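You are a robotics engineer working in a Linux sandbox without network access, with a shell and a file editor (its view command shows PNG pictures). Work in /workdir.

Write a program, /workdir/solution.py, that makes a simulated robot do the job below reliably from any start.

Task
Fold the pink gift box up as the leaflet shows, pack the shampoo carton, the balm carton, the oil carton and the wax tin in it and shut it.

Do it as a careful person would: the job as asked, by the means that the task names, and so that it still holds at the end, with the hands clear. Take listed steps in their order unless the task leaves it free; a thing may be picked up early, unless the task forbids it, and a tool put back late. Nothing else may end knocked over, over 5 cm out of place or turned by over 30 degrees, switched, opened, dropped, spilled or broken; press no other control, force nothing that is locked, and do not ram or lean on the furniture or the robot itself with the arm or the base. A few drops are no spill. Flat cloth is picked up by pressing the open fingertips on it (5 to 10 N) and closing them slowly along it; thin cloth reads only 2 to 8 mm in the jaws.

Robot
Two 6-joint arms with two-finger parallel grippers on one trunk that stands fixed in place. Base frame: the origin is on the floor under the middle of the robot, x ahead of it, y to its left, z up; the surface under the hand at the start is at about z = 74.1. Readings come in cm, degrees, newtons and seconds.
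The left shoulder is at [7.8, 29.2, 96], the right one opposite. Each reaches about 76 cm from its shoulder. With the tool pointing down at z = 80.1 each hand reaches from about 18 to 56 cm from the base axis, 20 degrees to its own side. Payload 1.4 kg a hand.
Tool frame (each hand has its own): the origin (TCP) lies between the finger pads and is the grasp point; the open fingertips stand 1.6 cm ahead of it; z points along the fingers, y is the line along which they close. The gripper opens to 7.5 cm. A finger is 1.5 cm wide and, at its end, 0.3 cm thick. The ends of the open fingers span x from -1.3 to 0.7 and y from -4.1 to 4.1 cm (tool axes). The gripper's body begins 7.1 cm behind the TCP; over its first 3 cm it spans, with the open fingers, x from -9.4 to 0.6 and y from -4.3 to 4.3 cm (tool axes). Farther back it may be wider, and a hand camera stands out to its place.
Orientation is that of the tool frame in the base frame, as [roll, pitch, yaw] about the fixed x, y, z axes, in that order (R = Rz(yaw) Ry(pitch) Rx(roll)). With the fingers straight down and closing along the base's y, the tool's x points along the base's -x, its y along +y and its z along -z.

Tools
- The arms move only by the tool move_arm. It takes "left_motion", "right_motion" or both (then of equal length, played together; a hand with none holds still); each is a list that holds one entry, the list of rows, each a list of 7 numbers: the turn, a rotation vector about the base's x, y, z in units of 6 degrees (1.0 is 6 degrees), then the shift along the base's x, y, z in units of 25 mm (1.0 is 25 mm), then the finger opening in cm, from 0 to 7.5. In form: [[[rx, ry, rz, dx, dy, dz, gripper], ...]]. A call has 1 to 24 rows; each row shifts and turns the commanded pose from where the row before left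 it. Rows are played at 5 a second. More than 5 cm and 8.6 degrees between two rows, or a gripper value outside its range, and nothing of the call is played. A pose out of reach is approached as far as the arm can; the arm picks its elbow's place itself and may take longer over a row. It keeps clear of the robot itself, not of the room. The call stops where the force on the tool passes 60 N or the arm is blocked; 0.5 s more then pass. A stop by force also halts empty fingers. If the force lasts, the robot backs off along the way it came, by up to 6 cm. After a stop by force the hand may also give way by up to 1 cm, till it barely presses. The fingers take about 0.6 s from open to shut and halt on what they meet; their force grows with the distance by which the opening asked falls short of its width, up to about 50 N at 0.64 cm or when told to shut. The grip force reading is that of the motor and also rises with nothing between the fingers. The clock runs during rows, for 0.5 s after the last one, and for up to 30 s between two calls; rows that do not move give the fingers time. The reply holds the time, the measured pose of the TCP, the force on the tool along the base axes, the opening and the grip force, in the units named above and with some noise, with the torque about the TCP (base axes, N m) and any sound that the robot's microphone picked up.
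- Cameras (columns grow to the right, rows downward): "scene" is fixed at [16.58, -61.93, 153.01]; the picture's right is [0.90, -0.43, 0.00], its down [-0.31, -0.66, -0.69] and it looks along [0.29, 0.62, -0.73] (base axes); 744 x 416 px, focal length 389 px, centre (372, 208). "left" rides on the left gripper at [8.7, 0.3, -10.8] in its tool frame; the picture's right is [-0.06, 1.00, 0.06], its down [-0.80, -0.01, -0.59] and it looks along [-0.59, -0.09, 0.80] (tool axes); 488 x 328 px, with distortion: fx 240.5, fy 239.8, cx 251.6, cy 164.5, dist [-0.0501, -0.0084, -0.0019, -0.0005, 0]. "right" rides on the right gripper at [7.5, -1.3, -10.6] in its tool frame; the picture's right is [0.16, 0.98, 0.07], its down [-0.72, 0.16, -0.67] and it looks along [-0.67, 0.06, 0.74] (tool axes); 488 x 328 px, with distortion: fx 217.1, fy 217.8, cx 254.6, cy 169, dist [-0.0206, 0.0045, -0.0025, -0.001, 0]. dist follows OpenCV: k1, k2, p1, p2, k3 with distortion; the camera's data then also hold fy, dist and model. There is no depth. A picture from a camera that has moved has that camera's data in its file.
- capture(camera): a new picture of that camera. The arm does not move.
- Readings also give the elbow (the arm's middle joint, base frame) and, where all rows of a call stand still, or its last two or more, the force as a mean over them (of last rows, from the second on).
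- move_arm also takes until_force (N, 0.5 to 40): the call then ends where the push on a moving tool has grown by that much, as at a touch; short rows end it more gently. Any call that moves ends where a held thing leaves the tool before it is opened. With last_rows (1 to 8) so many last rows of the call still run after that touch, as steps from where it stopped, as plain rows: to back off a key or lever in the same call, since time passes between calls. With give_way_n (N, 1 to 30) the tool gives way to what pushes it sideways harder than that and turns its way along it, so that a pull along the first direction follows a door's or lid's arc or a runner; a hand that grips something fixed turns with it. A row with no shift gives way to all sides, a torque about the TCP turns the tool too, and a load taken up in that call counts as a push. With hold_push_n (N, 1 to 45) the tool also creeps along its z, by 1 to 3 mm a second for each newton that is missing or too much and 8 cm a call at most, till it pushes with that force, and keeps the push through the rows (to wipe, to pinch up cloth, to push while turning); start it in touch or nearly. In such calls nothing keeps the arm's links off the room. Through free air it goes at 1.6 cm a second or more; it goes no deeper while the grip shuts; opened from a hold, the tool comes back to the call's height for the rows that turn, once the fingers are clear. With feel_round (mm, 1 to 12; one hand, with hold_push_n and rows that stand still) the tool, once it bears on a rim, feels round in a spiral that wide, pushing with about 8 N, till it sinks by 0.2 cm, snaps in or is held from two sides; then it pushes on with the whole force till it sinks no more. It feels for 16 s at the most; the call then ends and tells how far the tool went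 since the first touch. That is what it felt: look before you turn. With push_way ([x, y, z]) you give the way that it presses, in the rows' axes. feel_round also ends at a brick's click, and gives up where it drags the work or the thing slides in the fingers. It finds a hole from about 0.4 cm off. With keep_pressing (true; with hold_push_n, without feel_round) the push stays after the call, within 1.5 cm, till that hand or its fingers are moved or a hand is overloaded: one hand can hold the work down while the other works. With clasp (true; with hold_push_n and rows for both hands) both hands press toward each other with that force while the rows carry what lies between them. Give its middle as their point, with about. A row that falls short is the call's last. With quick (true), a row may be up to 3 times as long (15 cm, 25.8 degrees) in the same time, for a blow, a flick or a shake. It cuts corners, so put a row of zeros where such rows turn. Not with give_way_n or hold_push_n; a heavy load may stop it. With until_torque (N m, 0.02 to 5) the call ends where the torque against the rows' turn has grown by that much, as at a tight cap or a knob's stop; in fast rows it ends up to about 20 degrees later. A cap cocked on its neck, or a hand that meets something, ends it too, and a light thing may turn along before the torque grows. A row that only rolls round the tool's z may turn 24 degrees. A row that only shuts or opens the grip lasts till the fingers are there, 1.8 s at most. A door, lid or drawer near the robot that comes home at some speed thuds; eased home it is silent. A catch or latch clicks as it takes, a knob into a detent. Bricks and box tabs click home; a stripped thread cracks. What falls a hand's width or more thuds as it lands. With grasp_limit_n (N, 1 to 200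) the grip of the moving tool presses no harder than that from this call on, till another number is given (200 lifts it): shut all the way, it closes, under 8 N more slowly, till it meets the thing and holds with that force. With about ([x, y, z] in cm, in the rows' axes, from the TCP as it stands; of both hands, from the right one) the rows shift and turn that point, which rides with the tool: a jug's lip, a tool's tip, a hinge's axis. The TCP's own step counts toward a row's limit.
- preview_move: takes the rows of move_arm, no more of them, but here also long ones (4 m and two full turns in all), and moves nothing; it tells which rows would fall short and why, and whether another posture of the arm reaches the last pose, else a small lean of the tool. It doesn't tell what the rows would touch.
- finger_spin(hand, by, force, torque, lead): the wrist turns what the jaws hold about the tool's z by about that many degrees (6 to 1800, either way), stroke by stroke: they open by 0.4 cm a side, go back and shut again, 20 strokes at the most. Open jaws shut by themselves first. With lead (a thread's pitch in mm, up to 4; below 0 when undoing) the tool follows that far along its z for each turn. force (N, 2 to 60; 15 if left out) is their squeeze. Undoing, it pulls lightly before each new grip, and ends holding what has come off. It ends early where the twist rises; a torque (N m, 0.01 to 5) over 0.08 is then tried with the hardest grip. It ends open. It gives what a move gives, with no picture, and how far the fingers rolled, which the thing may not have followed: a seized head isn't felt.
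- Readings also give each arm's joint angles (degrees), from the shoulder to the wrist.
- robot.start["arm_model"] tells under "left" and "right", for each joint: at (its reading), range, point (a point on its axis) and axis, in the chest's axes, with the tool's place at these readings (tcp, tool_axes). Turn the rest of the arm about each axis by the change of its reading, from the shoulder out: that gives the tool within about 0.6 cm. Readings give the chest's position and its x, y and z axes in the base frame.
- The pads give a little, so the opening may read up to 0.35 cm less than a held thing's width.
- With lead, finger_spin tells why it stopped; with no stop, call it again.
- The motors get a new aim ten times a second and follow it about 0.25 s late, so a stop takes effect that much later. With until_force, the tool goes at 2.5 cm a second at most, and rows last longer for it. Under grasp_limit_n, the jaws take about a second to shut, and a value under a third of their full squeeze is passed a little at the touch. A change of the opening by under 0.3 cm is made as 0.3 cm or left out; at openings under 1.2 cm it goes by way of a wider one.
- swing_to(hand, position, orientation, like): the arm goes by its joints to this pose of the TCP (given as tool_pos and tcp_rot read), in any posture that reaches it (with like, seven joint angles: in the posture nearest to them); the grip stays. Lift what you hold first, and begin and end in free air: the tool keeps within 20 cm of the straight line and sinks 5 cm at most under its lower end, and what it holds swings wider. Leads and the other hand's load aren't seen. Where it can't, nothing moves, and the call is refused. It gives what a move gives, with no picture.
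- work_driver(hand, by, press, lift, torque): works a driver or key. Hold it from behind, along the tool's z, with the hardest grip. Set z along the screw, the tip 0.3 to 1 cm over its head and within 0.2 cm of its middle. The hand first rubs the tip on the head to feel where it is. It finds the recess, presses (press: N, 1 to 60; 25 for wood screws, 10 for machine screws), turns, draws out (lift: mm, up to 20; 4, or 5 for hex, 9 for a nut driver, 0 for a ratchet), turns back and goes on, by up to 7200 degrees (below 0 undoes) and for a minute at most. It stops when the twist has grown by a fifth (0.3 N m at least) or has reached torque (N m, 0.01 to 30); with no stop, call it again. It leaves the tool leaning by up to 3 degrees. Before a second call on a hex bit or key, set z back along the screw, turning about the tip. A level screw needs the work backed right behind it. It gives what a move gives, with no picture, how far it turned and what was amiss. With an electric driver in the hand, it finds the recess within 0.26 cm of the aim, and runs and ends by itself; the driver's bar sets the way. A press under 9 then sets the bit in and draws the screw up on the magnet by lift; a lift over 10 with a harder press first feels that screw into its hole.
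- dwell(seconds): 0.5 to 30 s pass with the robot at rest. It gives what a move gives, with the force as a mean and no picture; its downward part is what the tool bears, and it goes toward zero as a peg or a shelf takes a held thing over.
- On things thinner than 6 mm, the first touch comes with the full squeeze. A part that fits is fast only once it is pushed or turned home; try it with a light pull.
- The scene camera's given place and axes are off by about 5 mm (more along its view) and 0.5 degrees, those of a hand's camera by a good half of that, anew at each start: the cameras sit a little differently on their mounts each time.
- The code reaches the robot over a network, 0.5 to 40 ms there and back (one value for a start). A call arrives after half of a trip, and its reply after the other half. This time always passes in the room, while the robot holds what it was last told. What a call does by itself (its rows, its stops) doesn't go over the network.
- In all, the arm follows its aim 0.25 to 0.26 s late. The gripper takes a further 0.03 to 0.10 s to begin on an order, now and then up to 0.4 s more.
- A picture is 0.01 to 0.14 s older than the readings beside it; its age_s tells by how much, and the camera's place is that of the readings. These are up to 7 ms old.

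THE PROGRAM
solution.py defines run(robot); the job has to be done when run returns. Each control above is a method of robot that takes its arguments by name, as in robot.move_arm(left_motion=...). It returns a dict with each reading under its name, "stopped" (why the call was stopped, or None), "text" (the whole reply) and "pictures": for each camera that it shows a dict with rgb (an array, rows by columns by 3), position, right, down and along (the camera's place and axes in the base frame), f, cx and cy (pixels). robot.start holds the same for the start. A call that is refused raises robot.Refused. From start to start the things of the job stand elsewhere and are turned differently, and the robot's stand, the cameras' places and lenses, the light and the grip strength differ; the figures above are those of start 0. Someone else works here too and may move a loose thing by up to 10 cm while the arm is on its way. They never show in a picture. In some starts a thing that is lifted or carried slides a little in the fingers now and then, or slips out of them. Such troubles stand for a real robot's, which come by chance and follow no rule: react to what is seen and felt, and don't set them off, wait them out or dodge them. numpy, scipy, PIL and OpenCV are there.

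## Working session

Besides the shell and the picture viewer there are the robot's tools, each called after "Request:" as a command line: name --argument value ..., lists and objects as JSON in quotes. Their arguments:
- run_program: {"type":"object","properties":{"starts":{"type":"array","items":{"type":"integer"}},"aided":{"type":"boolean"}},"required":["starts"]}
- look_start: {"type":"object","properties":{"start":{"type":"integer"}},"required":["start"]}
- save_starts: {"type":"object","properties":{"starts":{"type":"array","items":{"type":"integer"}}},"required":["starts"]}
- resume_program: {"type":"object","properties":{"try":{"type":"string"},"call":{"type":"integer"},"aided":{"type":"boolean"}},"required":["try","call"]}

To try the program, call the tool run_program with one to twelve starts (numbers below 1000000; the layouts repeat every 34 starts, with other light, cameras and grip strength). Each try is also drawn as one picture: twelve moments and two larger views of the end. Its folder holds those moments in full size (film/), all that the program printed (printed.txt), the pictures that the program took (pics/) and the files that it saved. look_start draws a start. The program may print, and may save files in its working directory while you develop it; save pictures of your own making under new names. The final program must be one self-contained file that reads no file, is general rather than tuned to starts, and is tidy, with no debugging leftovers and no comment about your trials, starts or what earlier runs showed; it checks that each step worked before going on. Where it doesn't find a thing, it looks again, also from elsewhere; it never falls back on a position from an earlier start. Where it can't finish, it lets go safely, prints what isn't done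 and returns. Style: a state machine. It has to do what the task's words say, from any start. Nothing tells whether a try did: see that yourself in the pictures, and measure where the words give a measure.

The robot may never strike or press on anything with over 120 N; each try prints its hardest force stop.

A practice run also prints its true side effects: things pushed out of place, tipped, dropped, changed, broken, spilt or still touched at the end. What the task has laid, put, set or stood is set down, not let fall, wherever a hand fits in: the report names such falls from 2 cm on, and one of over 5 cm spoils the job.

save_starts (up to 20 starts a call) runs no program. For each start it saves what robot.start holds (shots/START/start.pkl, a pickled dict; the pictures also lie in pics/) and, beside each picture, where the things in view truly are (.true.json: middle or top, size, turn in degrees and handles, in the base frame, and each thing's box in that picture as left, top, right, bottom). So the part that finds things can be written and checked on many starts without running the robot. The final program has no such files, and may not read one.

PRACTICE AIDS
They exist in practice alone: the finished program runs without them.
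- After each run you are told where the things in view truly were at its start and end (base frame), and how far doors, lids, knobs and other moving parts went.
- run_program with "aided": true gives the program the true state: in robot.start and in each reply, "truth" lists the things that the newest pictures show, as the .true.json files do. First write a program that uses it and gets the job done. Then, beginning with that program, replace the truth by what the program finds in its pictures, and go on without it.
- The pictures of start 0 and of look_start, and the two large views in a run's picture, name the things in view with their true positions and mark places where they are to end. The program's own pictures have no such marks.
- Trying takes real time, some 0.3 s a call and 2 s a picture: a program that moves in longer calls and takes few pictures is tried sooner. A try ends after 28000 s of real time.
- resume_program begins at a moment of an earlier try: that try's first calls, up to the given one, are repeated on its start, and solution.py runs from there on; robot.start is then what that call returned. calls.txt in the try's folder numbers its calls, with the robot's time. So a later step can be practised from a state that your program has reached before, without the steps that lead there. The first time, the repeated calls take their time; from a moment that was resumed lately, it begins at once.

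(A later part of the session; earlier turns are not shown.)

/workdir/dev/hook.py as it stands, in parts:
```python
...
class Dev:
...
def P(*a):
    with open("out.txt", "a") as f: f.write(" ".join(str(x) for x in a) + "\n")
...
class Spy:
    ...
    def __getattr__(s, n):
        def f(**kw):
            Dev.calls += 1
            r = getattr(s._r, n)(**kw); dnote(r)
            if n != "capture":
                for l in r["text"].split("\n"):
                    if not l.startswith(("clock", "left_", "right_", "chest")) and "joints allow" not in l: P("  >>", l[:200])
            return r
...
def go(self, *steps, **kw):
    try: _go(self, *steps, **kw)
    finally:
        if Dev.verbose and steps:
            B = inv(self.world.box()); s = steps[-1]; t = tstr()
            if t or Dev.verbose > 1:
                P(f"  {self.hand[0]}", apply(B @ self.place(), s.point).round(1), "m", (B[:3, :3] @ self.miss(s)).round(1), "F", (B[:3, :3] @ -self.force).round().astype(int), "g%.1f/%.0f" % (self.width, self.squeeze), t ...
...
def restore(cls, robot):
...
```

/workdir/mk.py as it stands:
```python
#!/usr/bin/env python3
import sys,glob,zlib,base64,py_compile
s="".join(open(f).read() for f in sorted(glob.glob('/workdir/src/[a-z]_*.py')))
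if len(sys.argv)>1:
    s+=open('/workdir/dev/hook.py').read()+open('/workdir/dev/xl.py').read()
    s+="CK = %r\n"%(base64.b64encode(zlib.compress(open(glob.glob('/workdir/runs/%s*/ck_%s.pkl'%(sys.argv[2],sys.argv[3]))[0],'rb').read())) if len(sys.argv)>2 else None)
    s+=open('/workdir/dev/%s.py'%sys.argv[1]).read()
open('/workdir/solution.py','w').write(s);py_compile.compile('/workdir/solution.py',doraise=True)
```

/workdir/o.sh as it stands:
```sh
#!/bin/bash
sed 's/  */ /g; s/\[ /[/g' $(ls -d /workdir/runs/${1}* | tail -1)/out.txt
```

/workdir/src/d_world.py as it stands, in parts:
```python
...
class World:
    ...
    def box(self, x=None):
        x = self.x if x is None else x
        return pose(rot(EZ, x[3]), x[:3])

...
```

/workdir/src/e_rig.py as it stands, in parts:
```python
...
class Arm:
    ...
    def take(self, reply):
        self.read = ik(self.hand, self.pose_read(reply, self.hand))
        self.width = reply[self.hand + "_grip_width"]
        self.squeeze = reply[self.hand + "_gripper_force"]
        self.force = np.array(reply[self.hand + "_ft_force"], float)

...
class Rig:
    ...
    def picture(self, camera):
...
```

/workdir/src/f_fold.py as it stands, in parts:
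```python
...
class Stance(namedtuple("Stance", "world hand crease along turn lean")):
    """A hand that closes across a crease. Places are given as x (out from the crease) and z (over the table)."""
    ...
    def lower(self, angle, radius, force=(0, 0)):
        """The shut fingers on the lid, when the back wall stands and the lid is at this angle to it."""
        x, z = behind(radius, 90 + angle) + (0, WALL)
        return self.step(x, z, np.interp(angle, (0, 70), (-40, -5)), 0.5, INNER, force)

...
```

Request:
resume_program --try "043_start14" --call 762 --aided true

```text
start 14: the program ran to its end; ended at 1170 s after 31 calls; force stops 1, the hardest at 180 N; side effects: care box lid is still touched; picture: runs/044_start14/film.png
truly, at the start (base frame, cm): pink gift box middle [39.6, -3.4, 74.2], turned -9.0 degrees; shampoo carton middle [37.3, -35.5, 75.2], turned -90.0 degrees; pink gift box inside top [39.6, -3.3, 74.4], turned -9.0 degrees; balm carton middle [54.0, 34.3, 75.1], turned 18.0 degrees; oil carton middle [52.1, -31.5, 75.1], turned -6.0 degrees; wax tin middle [44.3, 46.0, 75.2], turned -179.0 degrees; pink gift box left lid wing middle [32.6, 18.8, 74.2], turned to 0.0 degrees (shut 90.0, open 0.0); pink gift box lid middle [42.9, 16.8, 74.2], turned to 0.0 degrees (shut 90.0, open 0.0); pink gift box left back ear middle [29.9, 8.8, 74.2], turned to 0.0 degrees (shut 90.0, open 0.0); pink gift box lid flap middle [44.4, 26.3, 74.2], turned to 0.0 degrees (shut 90.0, open 0.0); pink gift box back wall middle [41.3, 7.0, 74.2], turned to -0.0 degrees (shut 90.0, open 0.0); pink gift box left front ear middle [26.5, -12.2, 74.2], turned to -0.0 degrees (shut 90.0, open 0.0); pink gift box wall top middle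 [37.5, -16.5, 74.2], turned to -0.0 degrees (shut 90.0, open 0.0); pink gift box right lid wing middle [53.3, 15.5, 74.2], turned to 0.0 degrees (shut 90.0, open 0.0); pink gift box front wall middle [37.9, -13.8, 74.2], turned to -0.0 degrees (shut 90.0, open 0.0); pink gift box inner wall middle [37.0, -19.1, 74.2], turned to 0.0 degrees (shut 90.0, open 0.0)
truly, at the end (base frame, cm): pink gift box middle [34.6, -2.4, 74.2], turned -15.0 degrees; shampoo carton middle [37.3, -35.5, 75.2], turned -90.0 degrees; pink gift box inside top [34.7, -2.3, 74.4], turned -15.0 degrees; balm carton middle [54.0, 34.3, 75.1], turned 18.0 degrees; oil carton middle [52.1, -31.5, 75.1], turned -6.0 degrees; wax tin middle [44.3, 46.0, 75.2], turned -179.0 degrees; pink gift box lid flap middle [34.2, -4.2, 88.7], turned to 99.0 degrees (shut 90.0, open 0.0); pink gift box lid middle [35.7, 1.9, 84.5], turned to 58.8 degrees (shut 90.0, open 0.0); pink gift box right lid wing middle [43.7, -1.8, 83.5], turned to 92.0 degrees (shut 90.0, open 0.0); pink gift box wall top middle [32.6, -10.0, 79.0], turned to 80.5 degrees (shut 90.0, open 0.0); pink gift box front wall middle [32.5, -10.3, 76.6], turned to 89.5 degrees (shut 90.0, open 0.0); pink gift box inner wall middle [32.7, -9.7, 76.7], turned to 98.5 degrees (shut 90.0, open 0.0); pink gift box right front ear middle [38.6, -11.6, 76.5], turned to 89.6 degrees (shut 90.0, open 0.0); pink gift box left lid wing middle [27.0, 2.6, 83.5], turned to 92.3 degrees (shut 90.0, open 0.0); pink gift box right side middle [43.4, -4.7, 76.6], turned to 91.6 degrees (shut 90.0, open 0.0); pink gift box right back ear middle [42.8, 3.5, 76.5], turned to 89.8 degrees (shut 90.0, open 0.0)
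truly, parts that move: pink gift box left lid wing turns from 90 (shut) to 0 (open) degrees: 0 at the start, 0 to 172 on the way, 92.3 at the end; pink gift box lid turns from 90 (shut) to 0 (open) degrees: 0 at the start, 0 to 93.1 on the way, 58.8 at the end; pink gift box left back ear turns from 90 (shut) to 0 (open) degrees: 0 at the start, 0 to 92.1 on the way, 92.1 at the end; pink gift box lid flap turns from 90 (shut) to 0 (open) degrees: 0 at the start, 0 to 172 on the way, 99 at the end; pink gift box back wall turns from 90 (shut) to 0 (open) degrees: -0 at the start, -0 to 90.6 on the way, 72.7 at the end; pink gift box left front ear turns from 90 (shut) to 0 (open) degrees: -0 at the start, -0 to -0 on the way, -0 at the end; pink gift box wall top turns from 90 (shut) to 0 (open) degrees: -0 at the start, -0 to 80.6 on the way, 80.5 at the end; pink gift box right lid wing turns from 90 (shut) to 0 (open) degrees: 0 at the start, 0 to 101.4 on the way, 92 at the end
```

```bash
cd /workdir && ./o.sh | cut -c1-130
```

```text
start 1003.1 76.6 59.1 80.5 [35.5, -3.5, 74.2]
76.5 59.1
shut 84.1 64.9
once 1039.7 76.1 59.4 80.5 [35.3, -3.4, 74.2]
 >> stops so far: 1, the hardest at 180 N
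 >> stopped (left hand): the force on the tool passed its limit at 180 N (the readings are from after the stop); the commanded pos
 >> stops so far: 1, the hardest at 180 N
 >> stops so far: 1, the hardest at 180 N
 >> stops so far: 1, the hardest at 180 N
 >> stops so far: 1, the hardest at 180 N
held 1138.6 70.7 58.8 80.5 [35.2, -3.3, 74.2]
 >> stops so far: 1, the hardest at 180 N
 >> stops so far: 1, the hardest at 180 N
 >> stops so far: 1, the hardest at 180 N
 >> stops so far: 1, the hardest at 180 N
 >> stops so far: 1, the hardest at 180 N
 >> stops so far: 1, the hardest at 180 N
 >> stops so far: 1, the hardest at 180 N
 >> stops so far: 1, the hardest at 180 N
 >> stops so far: 1, the hardest at 180 N
 >> stops so far: 1, the hardest at 180 N
 >> stops so far: 1, the hardest at 180 N
 >> stops so far: 1, the hardest at 180 N
 >> stops so far: 1, the hardest at 180 N
repeats 1170.1 72.7 58.8 80.5 [34.6, -2.4, 74.2]
END call 793 t=1170 w-=92 lid=59 be-=92 flap=99 back=73 fe-=90 rim=80 w+=92 front=90 inner=98 s-=89 be+=90 s+=92 fe+=90 box=34.6,-
```

```bash
cd /workdir && sed -i 's/and "joints allow" not in l/and "joints allow" not in l and "stops so far" not in l/' dev/hook.py && cat > dev/x1.py <<'E'
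def main(robot):
    r = restore(Folder, robot); Dev.verbose = 0; W = r.world; Dev.calls = 757
    for a in r.arms.values():
        a.take(robot.start); a.command = a.aim = a.read; a.grip = 0.5
    st = Stance(W, "left", "back", -2, -90, 4); arm = r.arms["left"]; P(arm.force, r.arms["right"].force)
    def free(tag):
        for x in (85, 80, 70, 55, 40):
            arm.go(st.lower(x, 11)); r.picture("scene"); P(tag, x, Dev.clock, Dev.ang["back"], Dev.ang["lid"], Dev.ang["rim"], Dev.box["centre"])
    for i in range(8): robot.dwell(seconds=30)
    r.picture("scene"); P(Dev.ang["back"], Dev.ang["lid"])
    free("held")
E
./mk.py x1 043 tucks
```

```text
(no output)
```

Request:
resume_program --try "043_start14" --call 757 --aided true

```text
start 14: the program ran to its end; ended at 1245 s after 19 calls; force stops 0; side effects: care box front is still touched; care box roll is still touched; care box lid is still touched; picture: runs/045_start14/film.png
truly, at the start (base frame, cm): pink gift box middle [39.6, -3.4, 74.2], turned -9.0 degrees; shampoo carton middle [37.3, -35.5, 75.2], turned -90.0 degrees; pink gift box inside top [39.6, -3.3, 74.4], turned -9.0 degrees; balm carton middle [54.0, 34.3, 75.1], turned 18.0 degrees; oil carton middle [52.1, -31.5, 75.1], turned -6.0 degrees; wax tin middle [44.3, 46.0, 75.2], turned -179.0 degrees; pink gift box left lid wing middle [32.6, 18.8, 74.2], turned to 0.0 degrees (shut 90.0, open 0.0); pink gift box lid middle [42.9, 16.8, 74.2], turned to 0.0 degrees (shut 90.0, open 0.0); pink gift box left back ear middle [29.9, 8.8, 74.2], turned to 0.0 degrees (shut 90.0, open 0.0); pink gift box lid flap middle [44.4, 26.3, 74.2], turned to 0.0 degrees (shut 90.0, open 0.0); pink gift box back wall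 middle [41.3, 7.0, 74.2], turned to -0.0 degrees (shut 90.0, open 0.0); pink gift box left front ear middle [26.5, -12.2, 74.2], turned to -0.0 degrees (shut 90.0, open 0.0); pink gift box wall top middle [37.5, -16.5, 74.2], turned to -0.0 degrees (shut 90.0, open 0.0); pink gift box right lid wing middle [53.3, 15.5, 74.2], turned to 0.0 degrees (shut 90.0, open 0.0); pink gift box front wall middle [37.9, -13.8, 74.2], turned to -0.0 degrees (shut 90.0, open 0.0); pink gift box inner wall middle [37.0, -19.1, 74.2], turned to 0.0 degrees (shut 90.0, open 0.0)
truly, at the end (base frame, cm): pink gift box middle [35.7, -2.6, 74.2], turned -15.0 degrees; shampoo carton middle [37.3, -35.5, 75.2], turned -90.0 degrees; balm carton middle [54.0, 34.3, 75.1], turned 18.0 degrees; oil carton middle [52.1, -31.5, 75.1], turned -6.0 degrees; wax tin middle [44.3, 46.0, 75.2], turned -179.0 degrees; pink gift box wall top middle [33.8, -10.1, 79.0], turned to 80.7 degrees (shut 90.0, open 0.0); pink gift box front wall middle [33.7, -10.5, 76.6], turned to 90.6 degrees (shut 90.0, open 0.0); pink gift box inner wall middle [33.9, -9.8, 76.7], turned to 98.3 degrees (shut 90.0, open 0.0); pink gift box lid flap middle [34.9, -5.8, 87.5], turned to 98.9 degrees (shut 90.0, open 0.0); pink gift box lid middle [36.6, 0.7, 84.0], turned to 59.7 degrees (shut 90.0, open 0.0); pink gift box right front ear middle [39.8, -11.7, 76.6], turned to 90.9 degrees (shut 90.0, open 0.0); pink gift box right lid wing middle [44.5, -2.8, 82.8], turned to 95.3 degrees (shut 90.0, open 0.0); pink gift box left lid wing middle [28.0, 1.5, 82.9], turned to 96.9 degrees (shut 90.0, open 0.0); pink gift box left side middle [26.9, -0.3, 76.6], turned to 89.4 degrees (shut 90.0, open 0.0); pink gift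 box right side middle [44.6, -4.9, 76.6], turned to 89.5 degrees (shut 90.0, open 0.0); pink gift box right back ear middle [44.0, 3.4, 76.6], turned to 89.0 degrees (shut 90.0, open 0.0)
truly, parts that move: pink gift box left lid wing turns from 90 (shut) to 0 (open) degrees: 0 at the start, 0 to 172 on the way, 96.9 at the end; pink gift box lid turns from 90 (shut) to 0 (open) degrees: 0 at the start, 0 to 92.1 on the way, 59.7 at the end; pink gift box left back ear turns from 90 (shut) to 0 (open) degrees: 0 at the start, 0 to 92.1 on the way, 92.1 at the end; pink gift box lid flap turns from 90 (shut) to 0 (open) degrees: 0 at the start, 0 to 172 on the way, 98.9 at the end; pink gift box back wall turns from 90 (shut) to 0 (open) degrees: -0 at the start, -0 to 90.6 on the way, 90.3 at the end; pink gift box left front ear turns from 90 (shut) to 0 (open) degrees: -0 at the start, -0 to -0 on the way, -0 at the end; pink gift box wall top turns from 90 (shut) to 0 (open) degrees: -0 at the start, -0 to 80.7 on the way, 80.7 at the end; pink gift box right lid wing turns from 90 (shut) to 0 (open) degrees: 0 at the start, 0 to 95.4 on the way, 95.3 at the end
```

```bash
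cd /workdir && ./o.sh | cut -c1-130
```

```text
[-3. 1.5 0. ] [-3.3 -19.5 44.7]
90.3 89.5
held 85 1240.4 90.3 85.5 80.7 [35.7, -2.6, 74.2]
held 80 1241.2 90.3 82.8 80.7 [35.7, -2.6, 74.2]
held 70 1242.2 90.3 77.2 80.7 [35.7, -2.6, 74.2]
held 55 1243.3 90.3 67.0 80.7 [35.7, -2.6, 74.2]
held 40 1244.5 90.3 59.7 80.7 [35.7, -2.6, 74.2]
END call 776 t=1244 w-=97 lid=60 be-=92 flap=99 back=90 fe-=90 rim=81 w+=95 front=91 inner=98 s-=89 be+=92 s+=90 fe+=91 box=35.7,-
```

```bash
cd /workdir && ls && ls src dev runs | head -120 && wc -l src/*.py dev/*.py && cat mk.py o.sh
```

```text
__pycache__
b.sh
dev
mk.py
o.sh
pics
runs
shots
solution.py
src
start0
v
dev:
cam.py
ed.py
exp_lib.py
hook.py
kin.py
model.py
mont.py
old
t2.py
tools.py
track0.py
x1.py
x2.py
xl.py

runs:
003_start15
004_start15
005_start15
006_start15
007_start15
008_start15
009_start15
010_start15
011_start15
012_start15
013_start15
014_start15
015_start15
016_start15
017_start14
018_start14
019_start14
020_start14
021_start14
022_start14
022_start17
022_start5
023_start14
024_start14
025_start14
026_start14
027_start14
028_start14
029_start14
030_start14
031_start14
032_start14
033_start14
034_start14
035_start14
036_start14
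037_start14
038_start14
039_start14
040_start14
041_start14
042_start14
043_start14
044_start14
045_start14

src:
a_geom.py
b_blank.py
c_view.py
d_world.py
e_rig.py
f_fold.py
  184 src/a_geom.py
  118 src/b_blank.py
   97 src/c_view.py
  177 src/d_world.py
  269 src/e_rig.py
  369 src/f_fold.py
   37 dev/cam.py
    8 dev/ed.py
  147 dev/exp_lib.py
  103 dev/hook.py
   77 dev/kin.py
  106 dev/model.py
   10 dev/mont.py
   22 dev/t2.py
   12 dev/tools.py
   79 dev/track0.py
   11 dev/x1.py
   18 dev/x2.py
   30 dev/xl.py
 1874 total
#!/usr/bin/env python3
import sys,glob,zlib,base64,py_compile
s="".join(open(f).read() for f in sorted(glob.glob('/workdir/src/[a-z]_*.py')))
if len(sys.argv)>1:
    s+=open('/workdir/dev/hook.py').read()+open('/workdir/dev/xl.py').read()
    s+="CK = %r\n"%(base64.b64encode(zlib.compress(open(glob.glob('/workdir/runs/%s*/ck_%s.pkl'%(sys.argv[2],sys.argv[3]))[0],'rb').read())) if len(sys.argv)>2 else None)
    s+=open('/workdir/dev/%s.py'%sys.argv[1]).read()
open('/workdir/solution.py','w').write(s);py_compile.compile('/workdir/solution.py',doraise=True)
#!/bin/bash
sed 's/  */ /g; s/\[ /[/g' $(ls -d /workdir/runs/${1}* | tail -1)/out.txt
```

```bash
cd /workdir && cat src/a_geom.py src/b_blank.py src/c_view.py
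```

```text
"""Fold the pink gift box as its leaflet shows, pack the four goods in it and shut it.

Lengths are in cm, angles in degrees, forces in newtons.
"""
import itertools
import re
from collections import namedtuple

import cv2
import numpy as np
from scipy.spatial.distance import cdist
from scipy.spatial.transform import Rotation

# ---------------------------------------------------------------- geometry

EX, EY, EZ = np.eye(3)
RAD = np.pi / 180
DOWN = np.diag([-1.0, 1.0, -1.0])


def sin(deg):
    return np.sin(np.radians(deg))


def cos(deg):
    return np.cos(np.radians(deg))


def heading(v):
    return np.degrees(np.arctan2(v[1], v[0]))


def wrap(deg, period=360):
    return (deg + period / 2) % period - period / 2


def norm(v):
    return np.linalg.norm(v, axis=-1)


def unit(v):
    return np.asarray(v, float) / norm(v)


def rot(axis, deg):
    """Turn about a unit axis; an array of angles gives an array of matrices."""
    x, y, z = axis
    K = np.array([[0, -z, y], [z, 0, -x], [-y, x, 0]], float)
    deg = np.asarray(deg, float)[..., None, None]
    return np.eye(3) + sin(deg) * K + (1 - cos(deg)) * (K @ K)


def rotvec(R):
    return np.degrees(Rotation.from_matrix(R).as_rotvec())


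def pose(R=np.eye(3), p=(0, 0, 0)):
    T = np.zeros(R.shape[:-2] + (4, 4))
    T[..., :3, :3], T[..., :3, 3], T[..., 3, 3] = R, p, 1
    return T


def nudge(six):
    return pose(cv2.Rodrigues(np.radians(six[3:]))[0], six[:3])


def inv(T):
    return pose(T[:3, :3].T, -T[:3, :3].T @ T[:3, 3])


def apply(T, points):
    return np.asarray(points, float) @ T[:3, :3].T + T[:3, 3]


def corners_of(block):
    return apply(block[0], list(itertools.product(*zip(*block[1:]))))


def top_of(block):
    return corners_of(block)[:, 2].max()


def block_distance(points, T, low, high):
    p = apply(inv(T), points)
    out = np.maximum(low - p, p - high)
    return norm(np.maximum(out, 0)) + np.minimum(out.max(-1), 0)


# ---------------------------------------------------------------- the arms

HANDS = ("left", "right")
SIDE = {"left": 1, "right": -1}
OTHER = {"left": "right", "right": "left"}
JOINT_LOW = np.array([-148.0, -88.0, 28.0, -88.0, 2.0, -118.0])
JOINT_HIGH = np.array([173.0, 118.0, 175.0, 88.0, 178.0, 118.0])
STIFFNESS = np.array([80.0, 80.0, 80.0, 10.0, 10.0, 10.0]) * RAD   # N m for each degree
STICTION = np.array([0.12, 0.38, 0.28, 0.22, 0.2, 0.22])           # how far a joint trails its command
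GEAR_GIVE = 0.07                                                   # unread give, as a share of the read one
WIDE = 7.5


def frames(hand, q):
    """Poses of the six joints and the tool; q may hold many postures."""
    s, q = SIDE[hand], np.asarray(q, float)
    links = ((-s * EZ, 0, (6, 30 * s, 96)), (EY, 0, (2, 0, 0)), (EY, 90, (0, 0, 26.4)),
             (EY, 90, (24.5, 0, 6)), (s * EX, 90, (0, 0, -7.4)), (s * EZ, 0, (0, 0, 0)))
    chain = [np.eye(4)]
    for j, (axis, zero, offset) in enumerate(links):
        chain.append(chain[-1] @ pose(rot(axis, q[..., j] - zero), offset))
    return np.stack(chain[1:] + [chain[-1] @ pose(DOWN, (-4.4, 0, -16.63))], -3)


def fk(hand, q):
    return frames(hand, q)[..., 6, :, :]


def joint_axes(hand, q):
    """Each joint's axis and a point on it."""
    s, F = SIDE[hand], frames(hand, q)[:6]
    return np.einsum("nij,nj->ni", F[:, :3, :3], [-s * EZ, EY, EY, EY, s * EX, s * EZ]), F[:, :3, 3]


def ik(hand, T):
    s = SIDE[hand]
    wrist = apply(T, (-4.4, 0, -16.63)) - (6, 30 * s, 96)
    M = rot(EZ, -heading(wrist)) @ T[:3, :3] @ DOWN
    pitch = heading((M[2, 2], M[0, 2]))
    roll = np.degrees(np.arcsin(np.clip(-M[1, 2], -1, 1)))
    out, up = norm(wrist[:2]) - 2 + 7.4 * sin(pitch), wrist[2] + 7.4 * cos(pitch)
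    a, b = 26.4, np.hypot(24.5, 6)
    stretch = (out * out + up * up - a * a - b * b) / (2 * a * b)
    bend = np.degrees(np.arccos(np.clip(stretch, -1, 1))) - 60 * max(stretch - 1, 0)
    shoulder = heading((up, out)) - heading((a + b * cos(bend), b * sin(bend)))
    elbow = bend + heading((24.5, 6))
    return np.array([-s * heading(wrist), shoulder, elbow, 180 + pitch - shoulder - elbow,
                     90 + s * roll, s * heading((M[1, 1], M[1, 0]))])


def joint_margin(q):
    return np.minimum(q - JOINT_LOW, JOINT_HIGH - q).min(-1)


def arm_balls():
    """Balls that cover an arm: frame, place in it, radius, which finger carries it, and whether it is a finger's blade."""
    balls = []
    for k in (1, -1):
        balls += [(6, x, k * y, z, r, k, 1) for x, y, z, r in (
            (-0.1, 0.1, 1.1, 0.5), (-0.5, 0.3, 0, 0.9), (-0.5, 0.5, -1.5, 1.0), (-2.2, 0.4, -1.6, 0.9),
            (-0.9, 1.1, -3.3, 1.4), (-3.4, 1.0, -3.6, 1.4))]
        balls += [(6, x, k * 2, -6.6, 1.7, k, 0) for x in (-1.1, -4.4, -7.8)]
        balls += [(6, x, k * 2.4, -8, 2.1, 0, 0) for x in (-1.6, -7.2)]
    balls += [(6, x, 0, z, r, 0, 0) for x, z, r in (
        (-1, -6.8, 1.4), (-7.8, -6.8, 1.4), (-4.4, -11.5, 3.2), (-4.4, -16.6, 3.5),
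        (2.5, -13, 1.0), (6, -13, 1.0), (9.3, -12.2, 2.0))]
    balls += [(3, -4, 0, -7.4, 3.3, 0, 0), (3, -3, 0, -3.5, 3, 0, 0), (3, 0, 0, 0, 4, 0, 0)]
    balls += [(2, x, 0, 6, 3.5, 0, 0) for x in (4, 9, 14, 19)] + [(2, 0, 0, 0, 4.5, 0, 0)]
    return np.array(balls, float)


BALLS = arm_balls()
RADII, BLADE = BALLS[:, 4], BALLS[:, 6] > 0


def ball_places(hand, q, grip):
    F = frames(hand, q)[..., BALLS[:, 0].astype(int), :3, :]
    local = BALLS[:, 1:4] + np.multiply.outer(grip / 2, np.outer(BALLS[:, 5], EY))
    return np.einsum("...ij,...j->...i", F[..., :3], local) + F[..., 3]


def pad(across=0.0):
    """A fingertip's corner on the camera's side, so far from the middle along the closing line."""
    return np.array([0.4, across, 1.6])


def tool_at(R, place, point=pad()):
    """The tool pose that brings this point of the tool to that place."""
    return pose(R, np.asarray(place, float) - R @ point)


def blade_corners(finger, grip):
    """Corners of the last 3 cm of a finger (1 or -1)."""
    return np.array([(x, finger * (grip / 2 + y), z) for x, y, z in (
        (0.45, 0, 1.6), (0.45, 0.26, 1.6), (-0.6, 0, 1.6), (-0.6, 0.26, 1.6),
        (0.45, 0, -1.4), (0.45, 1.15, -1.4), (-3.2, 0, -1.4), (-3.2, 0.5, -1.4))])


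# ---------------------------------------------------------------- the blank
# Its own frame has the origin on the table under the floor's middle, and y toward the lid.

BOARD = 0.29
MID = BOARD / 2
HALF_X, HALF_Y, WALL, LID = 9.16, 8.16, 4.72, 15.29
Panel = namedtuple("Panel", "parent crease axis outline")


def blank_panels():
    def whole(half):
        return half + [(-x, y) for x, y in half[::-1]]

    panels = {
        "floor": (None, (0, 0), EX, whole([(HALF_X, -HALF_Y), (HALF_X, HALF_Y)])),
        "front": ("floor", (0, -HALF_Y), -EX, whole([(HALF_X, -12.88), (HALF_X, -HALF_Y)])),
        "rim": ("front", (0, -12.88), -EX, whole([(8.68, -13.54), (8.68, -12.88)])),
        "inner": ("rim", (0, -13.54), -EX, whole([(3.4, -17.95), (3.4, -18.18), (6.75, -18.18), (6.75, -17.95),
                                                  (8.68, -17.95), (8.68, -13.54)])),
        "back": ("floor", (0, HALF_Y), EX, whole([(HALF_X, HALF_Y), (HALF_X, 12.87)])),
        "lid": ("back", (0, 12.87), EX, whole([(8.7, 12.87), (8.7, 28.16)])),
        "flap": ("lid", (0, 28.16), EX, whole([(8.2, 28.16), (7.0, 32.0)])),
    }
    for s, tag in ((1, "+"), (-1, "-")):
        for name, parent, crease, axis, outline in (
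            ("side", "floor", (HALF_X, 0), -s * EY, [(HALF_X, -7.82), (13.9, -7.82), (13.9, 7.82), (HALF_X, 7.82)]),
            ("front ear", "side" + tag, (11.5, -7.82), -EX,
             [(9.36, -13.66), (12.55, -13.66), (13.72, -11.7), (13.72, -7.82), (9.36, -7.82)]),
            ("back ear", "side" + tag, (11.5, 7.82), EX,
             [(9.36, 7.82), (13.72, 7.82), (13.72, 11.3), (12.55, 13.1), (9.36, 13.1)]),
            ("wing", "lid", (8.7, 21.8), -s * EY,
             [(8.7, 13.5), (9.7, 13.85), (10.9, 15.0), (11.8, 16.3), (12.5, 17.7), (12.5, 26.0), (8.7, 27.45)]),
        ):
            panels[name + tag] = (parent, (s * crease[0], crease[1]), axis, [(s * x, y) for x, y in outline][::s])
    return {name: Panel(parent, np.array([*crease, MID]), axis, np.array(outline, float))
            for name, (parent, crease, axis, outline) in panels.items()}


PANELS = blank_panels()
NAMES = list(PANELS)
SLOTS = [np.array([(x, -7.78), (x, -7.26), (x + 3.65, -7.26), (x + 3.65, -7.78)]) for x in (-6.9, 3.25)]


def lineage(name):
    return [name] + lineage(PANELS[name].parent) if name else []


CARRIES = np.array([[a in lineage(b) for b in NAMES] for a in NAMES])


def cell(xy):
    return np.clip(np.rint((xy + (16, 20)) * 20), 0, (639, 1079)).astype(np.int32)


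def blank_map():
    """Raster of the flat blank: each cell holds its panel's number, or -1."""
    raster = np.full((1080, 640), -1, np.int32)
    for i, name in enumerate(NAMES):
        cv2.fillPoly(raster, [cell(PANELS[name].outline)], i)
    return cv2.fillPoly(raster, [cell(slot) for slot in SLOTS], -1)


BLANK_MAP = blank_map()


def panel_at(xy):
    ij = cell(xy)
    return BLANK_MAP[ij[..., 1], ij[..., 0]]


def edge_samples(step=0.6):
    """Points along all panel edges: panel number, place, outward direction, and whether the edge is a cut one."""
    rows = []
    for i, name in enumerate(NAMES):
        for loop in [PANELS[name].outline] + (SLOTS if name == "floor" else []):
            for a, b in zip(loop, np.roll(loop, -1, 0)):
                n, out = int(round(norm(b - a) / step)), unit(b - a)[::-1] * (1, -1)
                for k in range(n):
                    p = a + (b - a) * (k + 0.5) / n
                    rows.append((i, *p, MID, *out, 0, panel_at(p + 0.09 * out) < 0))
    rows = np.array(rows)
    return rows[:, 0].astype(int), rows[:, 1:4], rows[:, 4:7], rows[:, 7] > 0


EDGE_PANEL, EDGE_PLACE, EDGE_OUT, EDGE_CUT = edge_samples()


def folded(box, angles):
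    """Pose of each panel, from flat coordinates to the base frame."""
    poses = {}
    for name, (parent, crease, axis, _) in PANELS.items():
        R = rot(axis, angles.get(name, 0.0))
        poses[name] = poses[parent] @ pose(R, crease - R @ crease) if parent else box
    return poses


def crease_frame(name):
    """In flat coordinates: the origin is under the crease, x points out along the flat panel, z up."""
    _, crease, axis, _ = PANELS[name]
    return pose(np.column_stack([np.cross(EZ, axis), -axis, EZ]), crease * (1, 1, 0))


def panel_blocks(poses):
    return [(T, np.append(PANELS[name].outline.min(0), 0), np.append(PANELS[name].outline.max(0), BOARD))
            for name, T in poses.items()]


def first_hit(poses, eye, targets):
    """For rays from the eye through the targets: how far along the first panel is met (1 at the target)."""
    T = np.array([poses[name] for name in NAMES])
    start = np.einsum("pji,pj->pi", T[:, :3, :3], eye - T[:, :3, 3])[:, None]
    way = (targets - eye) @ T[:, :3, :3]
    face = MID + MID * np.sign(start[..., 2] - MID)
    t = (face - start[..., 2]) / np.where(abs(way[..., 2]) < 1e-6, 1e-6, way[..., 2])
    hit = (t > 0) & (panel_at(start[..., :2] + t[..., None] * way[..., :2]) >= 0)
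    return np.where(hit, t, np.inf).min(0)


# ---------------------------------------------------------------- pictures

def sample(image, px):
    px = np.asarray(px, np.float32)
    return cv2.remap(image, px[..., 0], px[..., 1], cv2.INTER_LINEAR, borderMode=cv2.BORDER_REPLICATE)


class View:
    """One picture with its lens. T is the camera's pose as given; World.eye corrects it."""

    def __init__(self, camera, picture):
        self.camera = camera
        self.rgb = cv2.GaussianBlur(np.asarray(picture["rgb"], np.float32), (0, 0), 0.7)
        self.size = np.array(self.rgb.shape[1::-1])
        u, _, vt = np.linalg.svd(np.column_stack([picture["right"], picture["down"], picture["along"]]))
        self.T = pose(u @ vt, picture["position"])
        self.f = np.array([picture["f"], picture.get("fy") or picture["f"]], float)
        self.centre = np.array([picture["cx"], picture["cy"]], float) - 0.5
        self.dist = np.zeros(5) if picture.get("dist") is None else np.asarray(picture["dist"], float)
        red, green, blue = cv2.split(self.rgb)
        self.pink = red - green - np.maximum(0, green - blue)
        self.bright = self.rgb.max(2)
        self.free = np.ones(self.pink.shape, np.uint8)
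        self.read = self.bend = None

    def lens(self, P):
        """Pixels of points given in the camera's axes."""
        z = np.maximum(P[..., 2], 0.5)
        x, y = P[..., 0] / z, P[..., 1] / z
        k1, k2, p1, p2, k3 = self.dist
        r = np.minimum(x * x + y * y, 2.6)
        gain = 1 + r * (k1 + r * (k2 + r * k3))
        a, b = np.clip(x, -1.6, 1.6), np.clip(y, -1.6, 1.6)
        u = x * gain + 2 * p1 * a * b + p2 * (r + 2 * a * a)
        v = y * gain + p1 * (r + 2 * b * b) + 2 * p2 * a * b
        return np.stack([u, v], -1) * self.f + self.centre

    def project(self, eye, points):
        return self.lens(apply(inv(eye), points))

    def shows(self, px):
        """Whether these pixels lie in the picture with no arm in front."""
        ij = np.clip(np.rint(px), 0, self.size - 1).astype(int)
        return ((px > 3) & (px < self.size - 4)).all(-1) & (self.free[ij[..., 1], ij[..., 0]] > 0)

    def hide_balls(self, eye, places, radii):
        ring = rot(EZ, np.arange(0, 360, 45))[:, :, 0]
        for p, r in zip(apply(inv(eye), places), radii):
            if p[2] > r:
                across = unit(np.cross(EY, p))
                self.hide(self.lens(p + r * ring[:, :2] @ [across, np.cross(unit(p), across)]))

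    def hide(self, px):
        cv2.fillConvexPoly(self.free, cv2.convexHull(np.clip(px, -3000, 3000).astype(np.int32)), 0)


Edges = namedtuple("Edges", "panel place px normal length")


def visible_edges(view, eye, poses):
    """The edge samples at which this view should show pink giving way to something else."""
    T = np.array([poses[name] for name in NAMES])[EDGE_PANEL]
    R, origin = T[:, :3, :3], eye[:3, 3]
    middle = np.einsum("nij,nj->ni", R, EDGE_PLACE) + T[:, :3, 3]
    out = np.einsum("nij,nj->ni", R, EDGE_OUT)
    facing = ((origin - middle) * R[:, :, 2]).sum(1) / norm(origin - middle)
    face = R[:, :, 2] * np.sign(facing)[:, None]
    place = middle + MID * face
    px = view.project(eye, place)
    along = view.project(eye, place + 0.6 * np.cross(face, out)) - px
    length = norm(along) + 1e-6
    normal = along[:, ::-1] * (-1, 1) / length[:, None]
    depth = apply(inv(eye), place)[:, 2]
    k = np.flatnonzero((depth > 3) & (abs(facing) > 0.12) & view.shows(px))
    k = k[(1 - first_hit(poses, origin, place[k])) * depth[k] < 0.3]
    beyond = place[k] + (2.5 * depth[k] / view.f[0])[:, None] * normal[k] @ eye[:3, :2].T
    cut_width = ((view.project(eye, place[k] - BOARD * face[k]) - px[k]) * normal[k]).sum(1)
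    k = k[np.isinf(first_hit(poses, origin, beyond)) | (EDGE_CUT[k] & (cut_width > 1.4))]
    return Edges(EDGE_PANEL[k], place[k], px[k], normal[k], length[k])


def find_edges(view, edges, reach):
    """How far along each normal the nearest drop in pink lies (pixels), and whether there is one."""
    far = int(2 * np.max(reach)) + 4
    steps = np.arange(-far, far + 1)
    lines = edges.px[:, None] + steps[None, :, None] * edges.normal[:, None]
    pink = sample(view.pink, lines)
    level = max(np.percentile(pink.max(1), 65), 15)
    pink = np.minimum(pink, 1.3 * level) / level
    drop = pink[:, :-2] - pink[:, 2:]
    score = drop * view.shows(lines[:, 1:-1]) * np.exp(-0.5 * (steps[1:-1] / (np.reshape(reach, (-1, 1)) + 1)) ** 2)
    score[:, 1:-1] *= (drop[:, 1:-1] >= drop[:, 2:]) & (drop[:, 1:-1] >= drop[:, :-2]) & (drop[:, 1:-1] > 0.17)
    i, j = np.arange(len(drop)), score[:, 2:-2].argmax(1) + 2
    a, b, c = drop[i, j - 1], drop[i, j], drop[i, j + 1]
    return steps[j + 1] + np.clip(0.5 * (c - a) / np.maximum(2 * b - a - c, 1e-3), -0.5, 0.5), score[i, j] > 0
```

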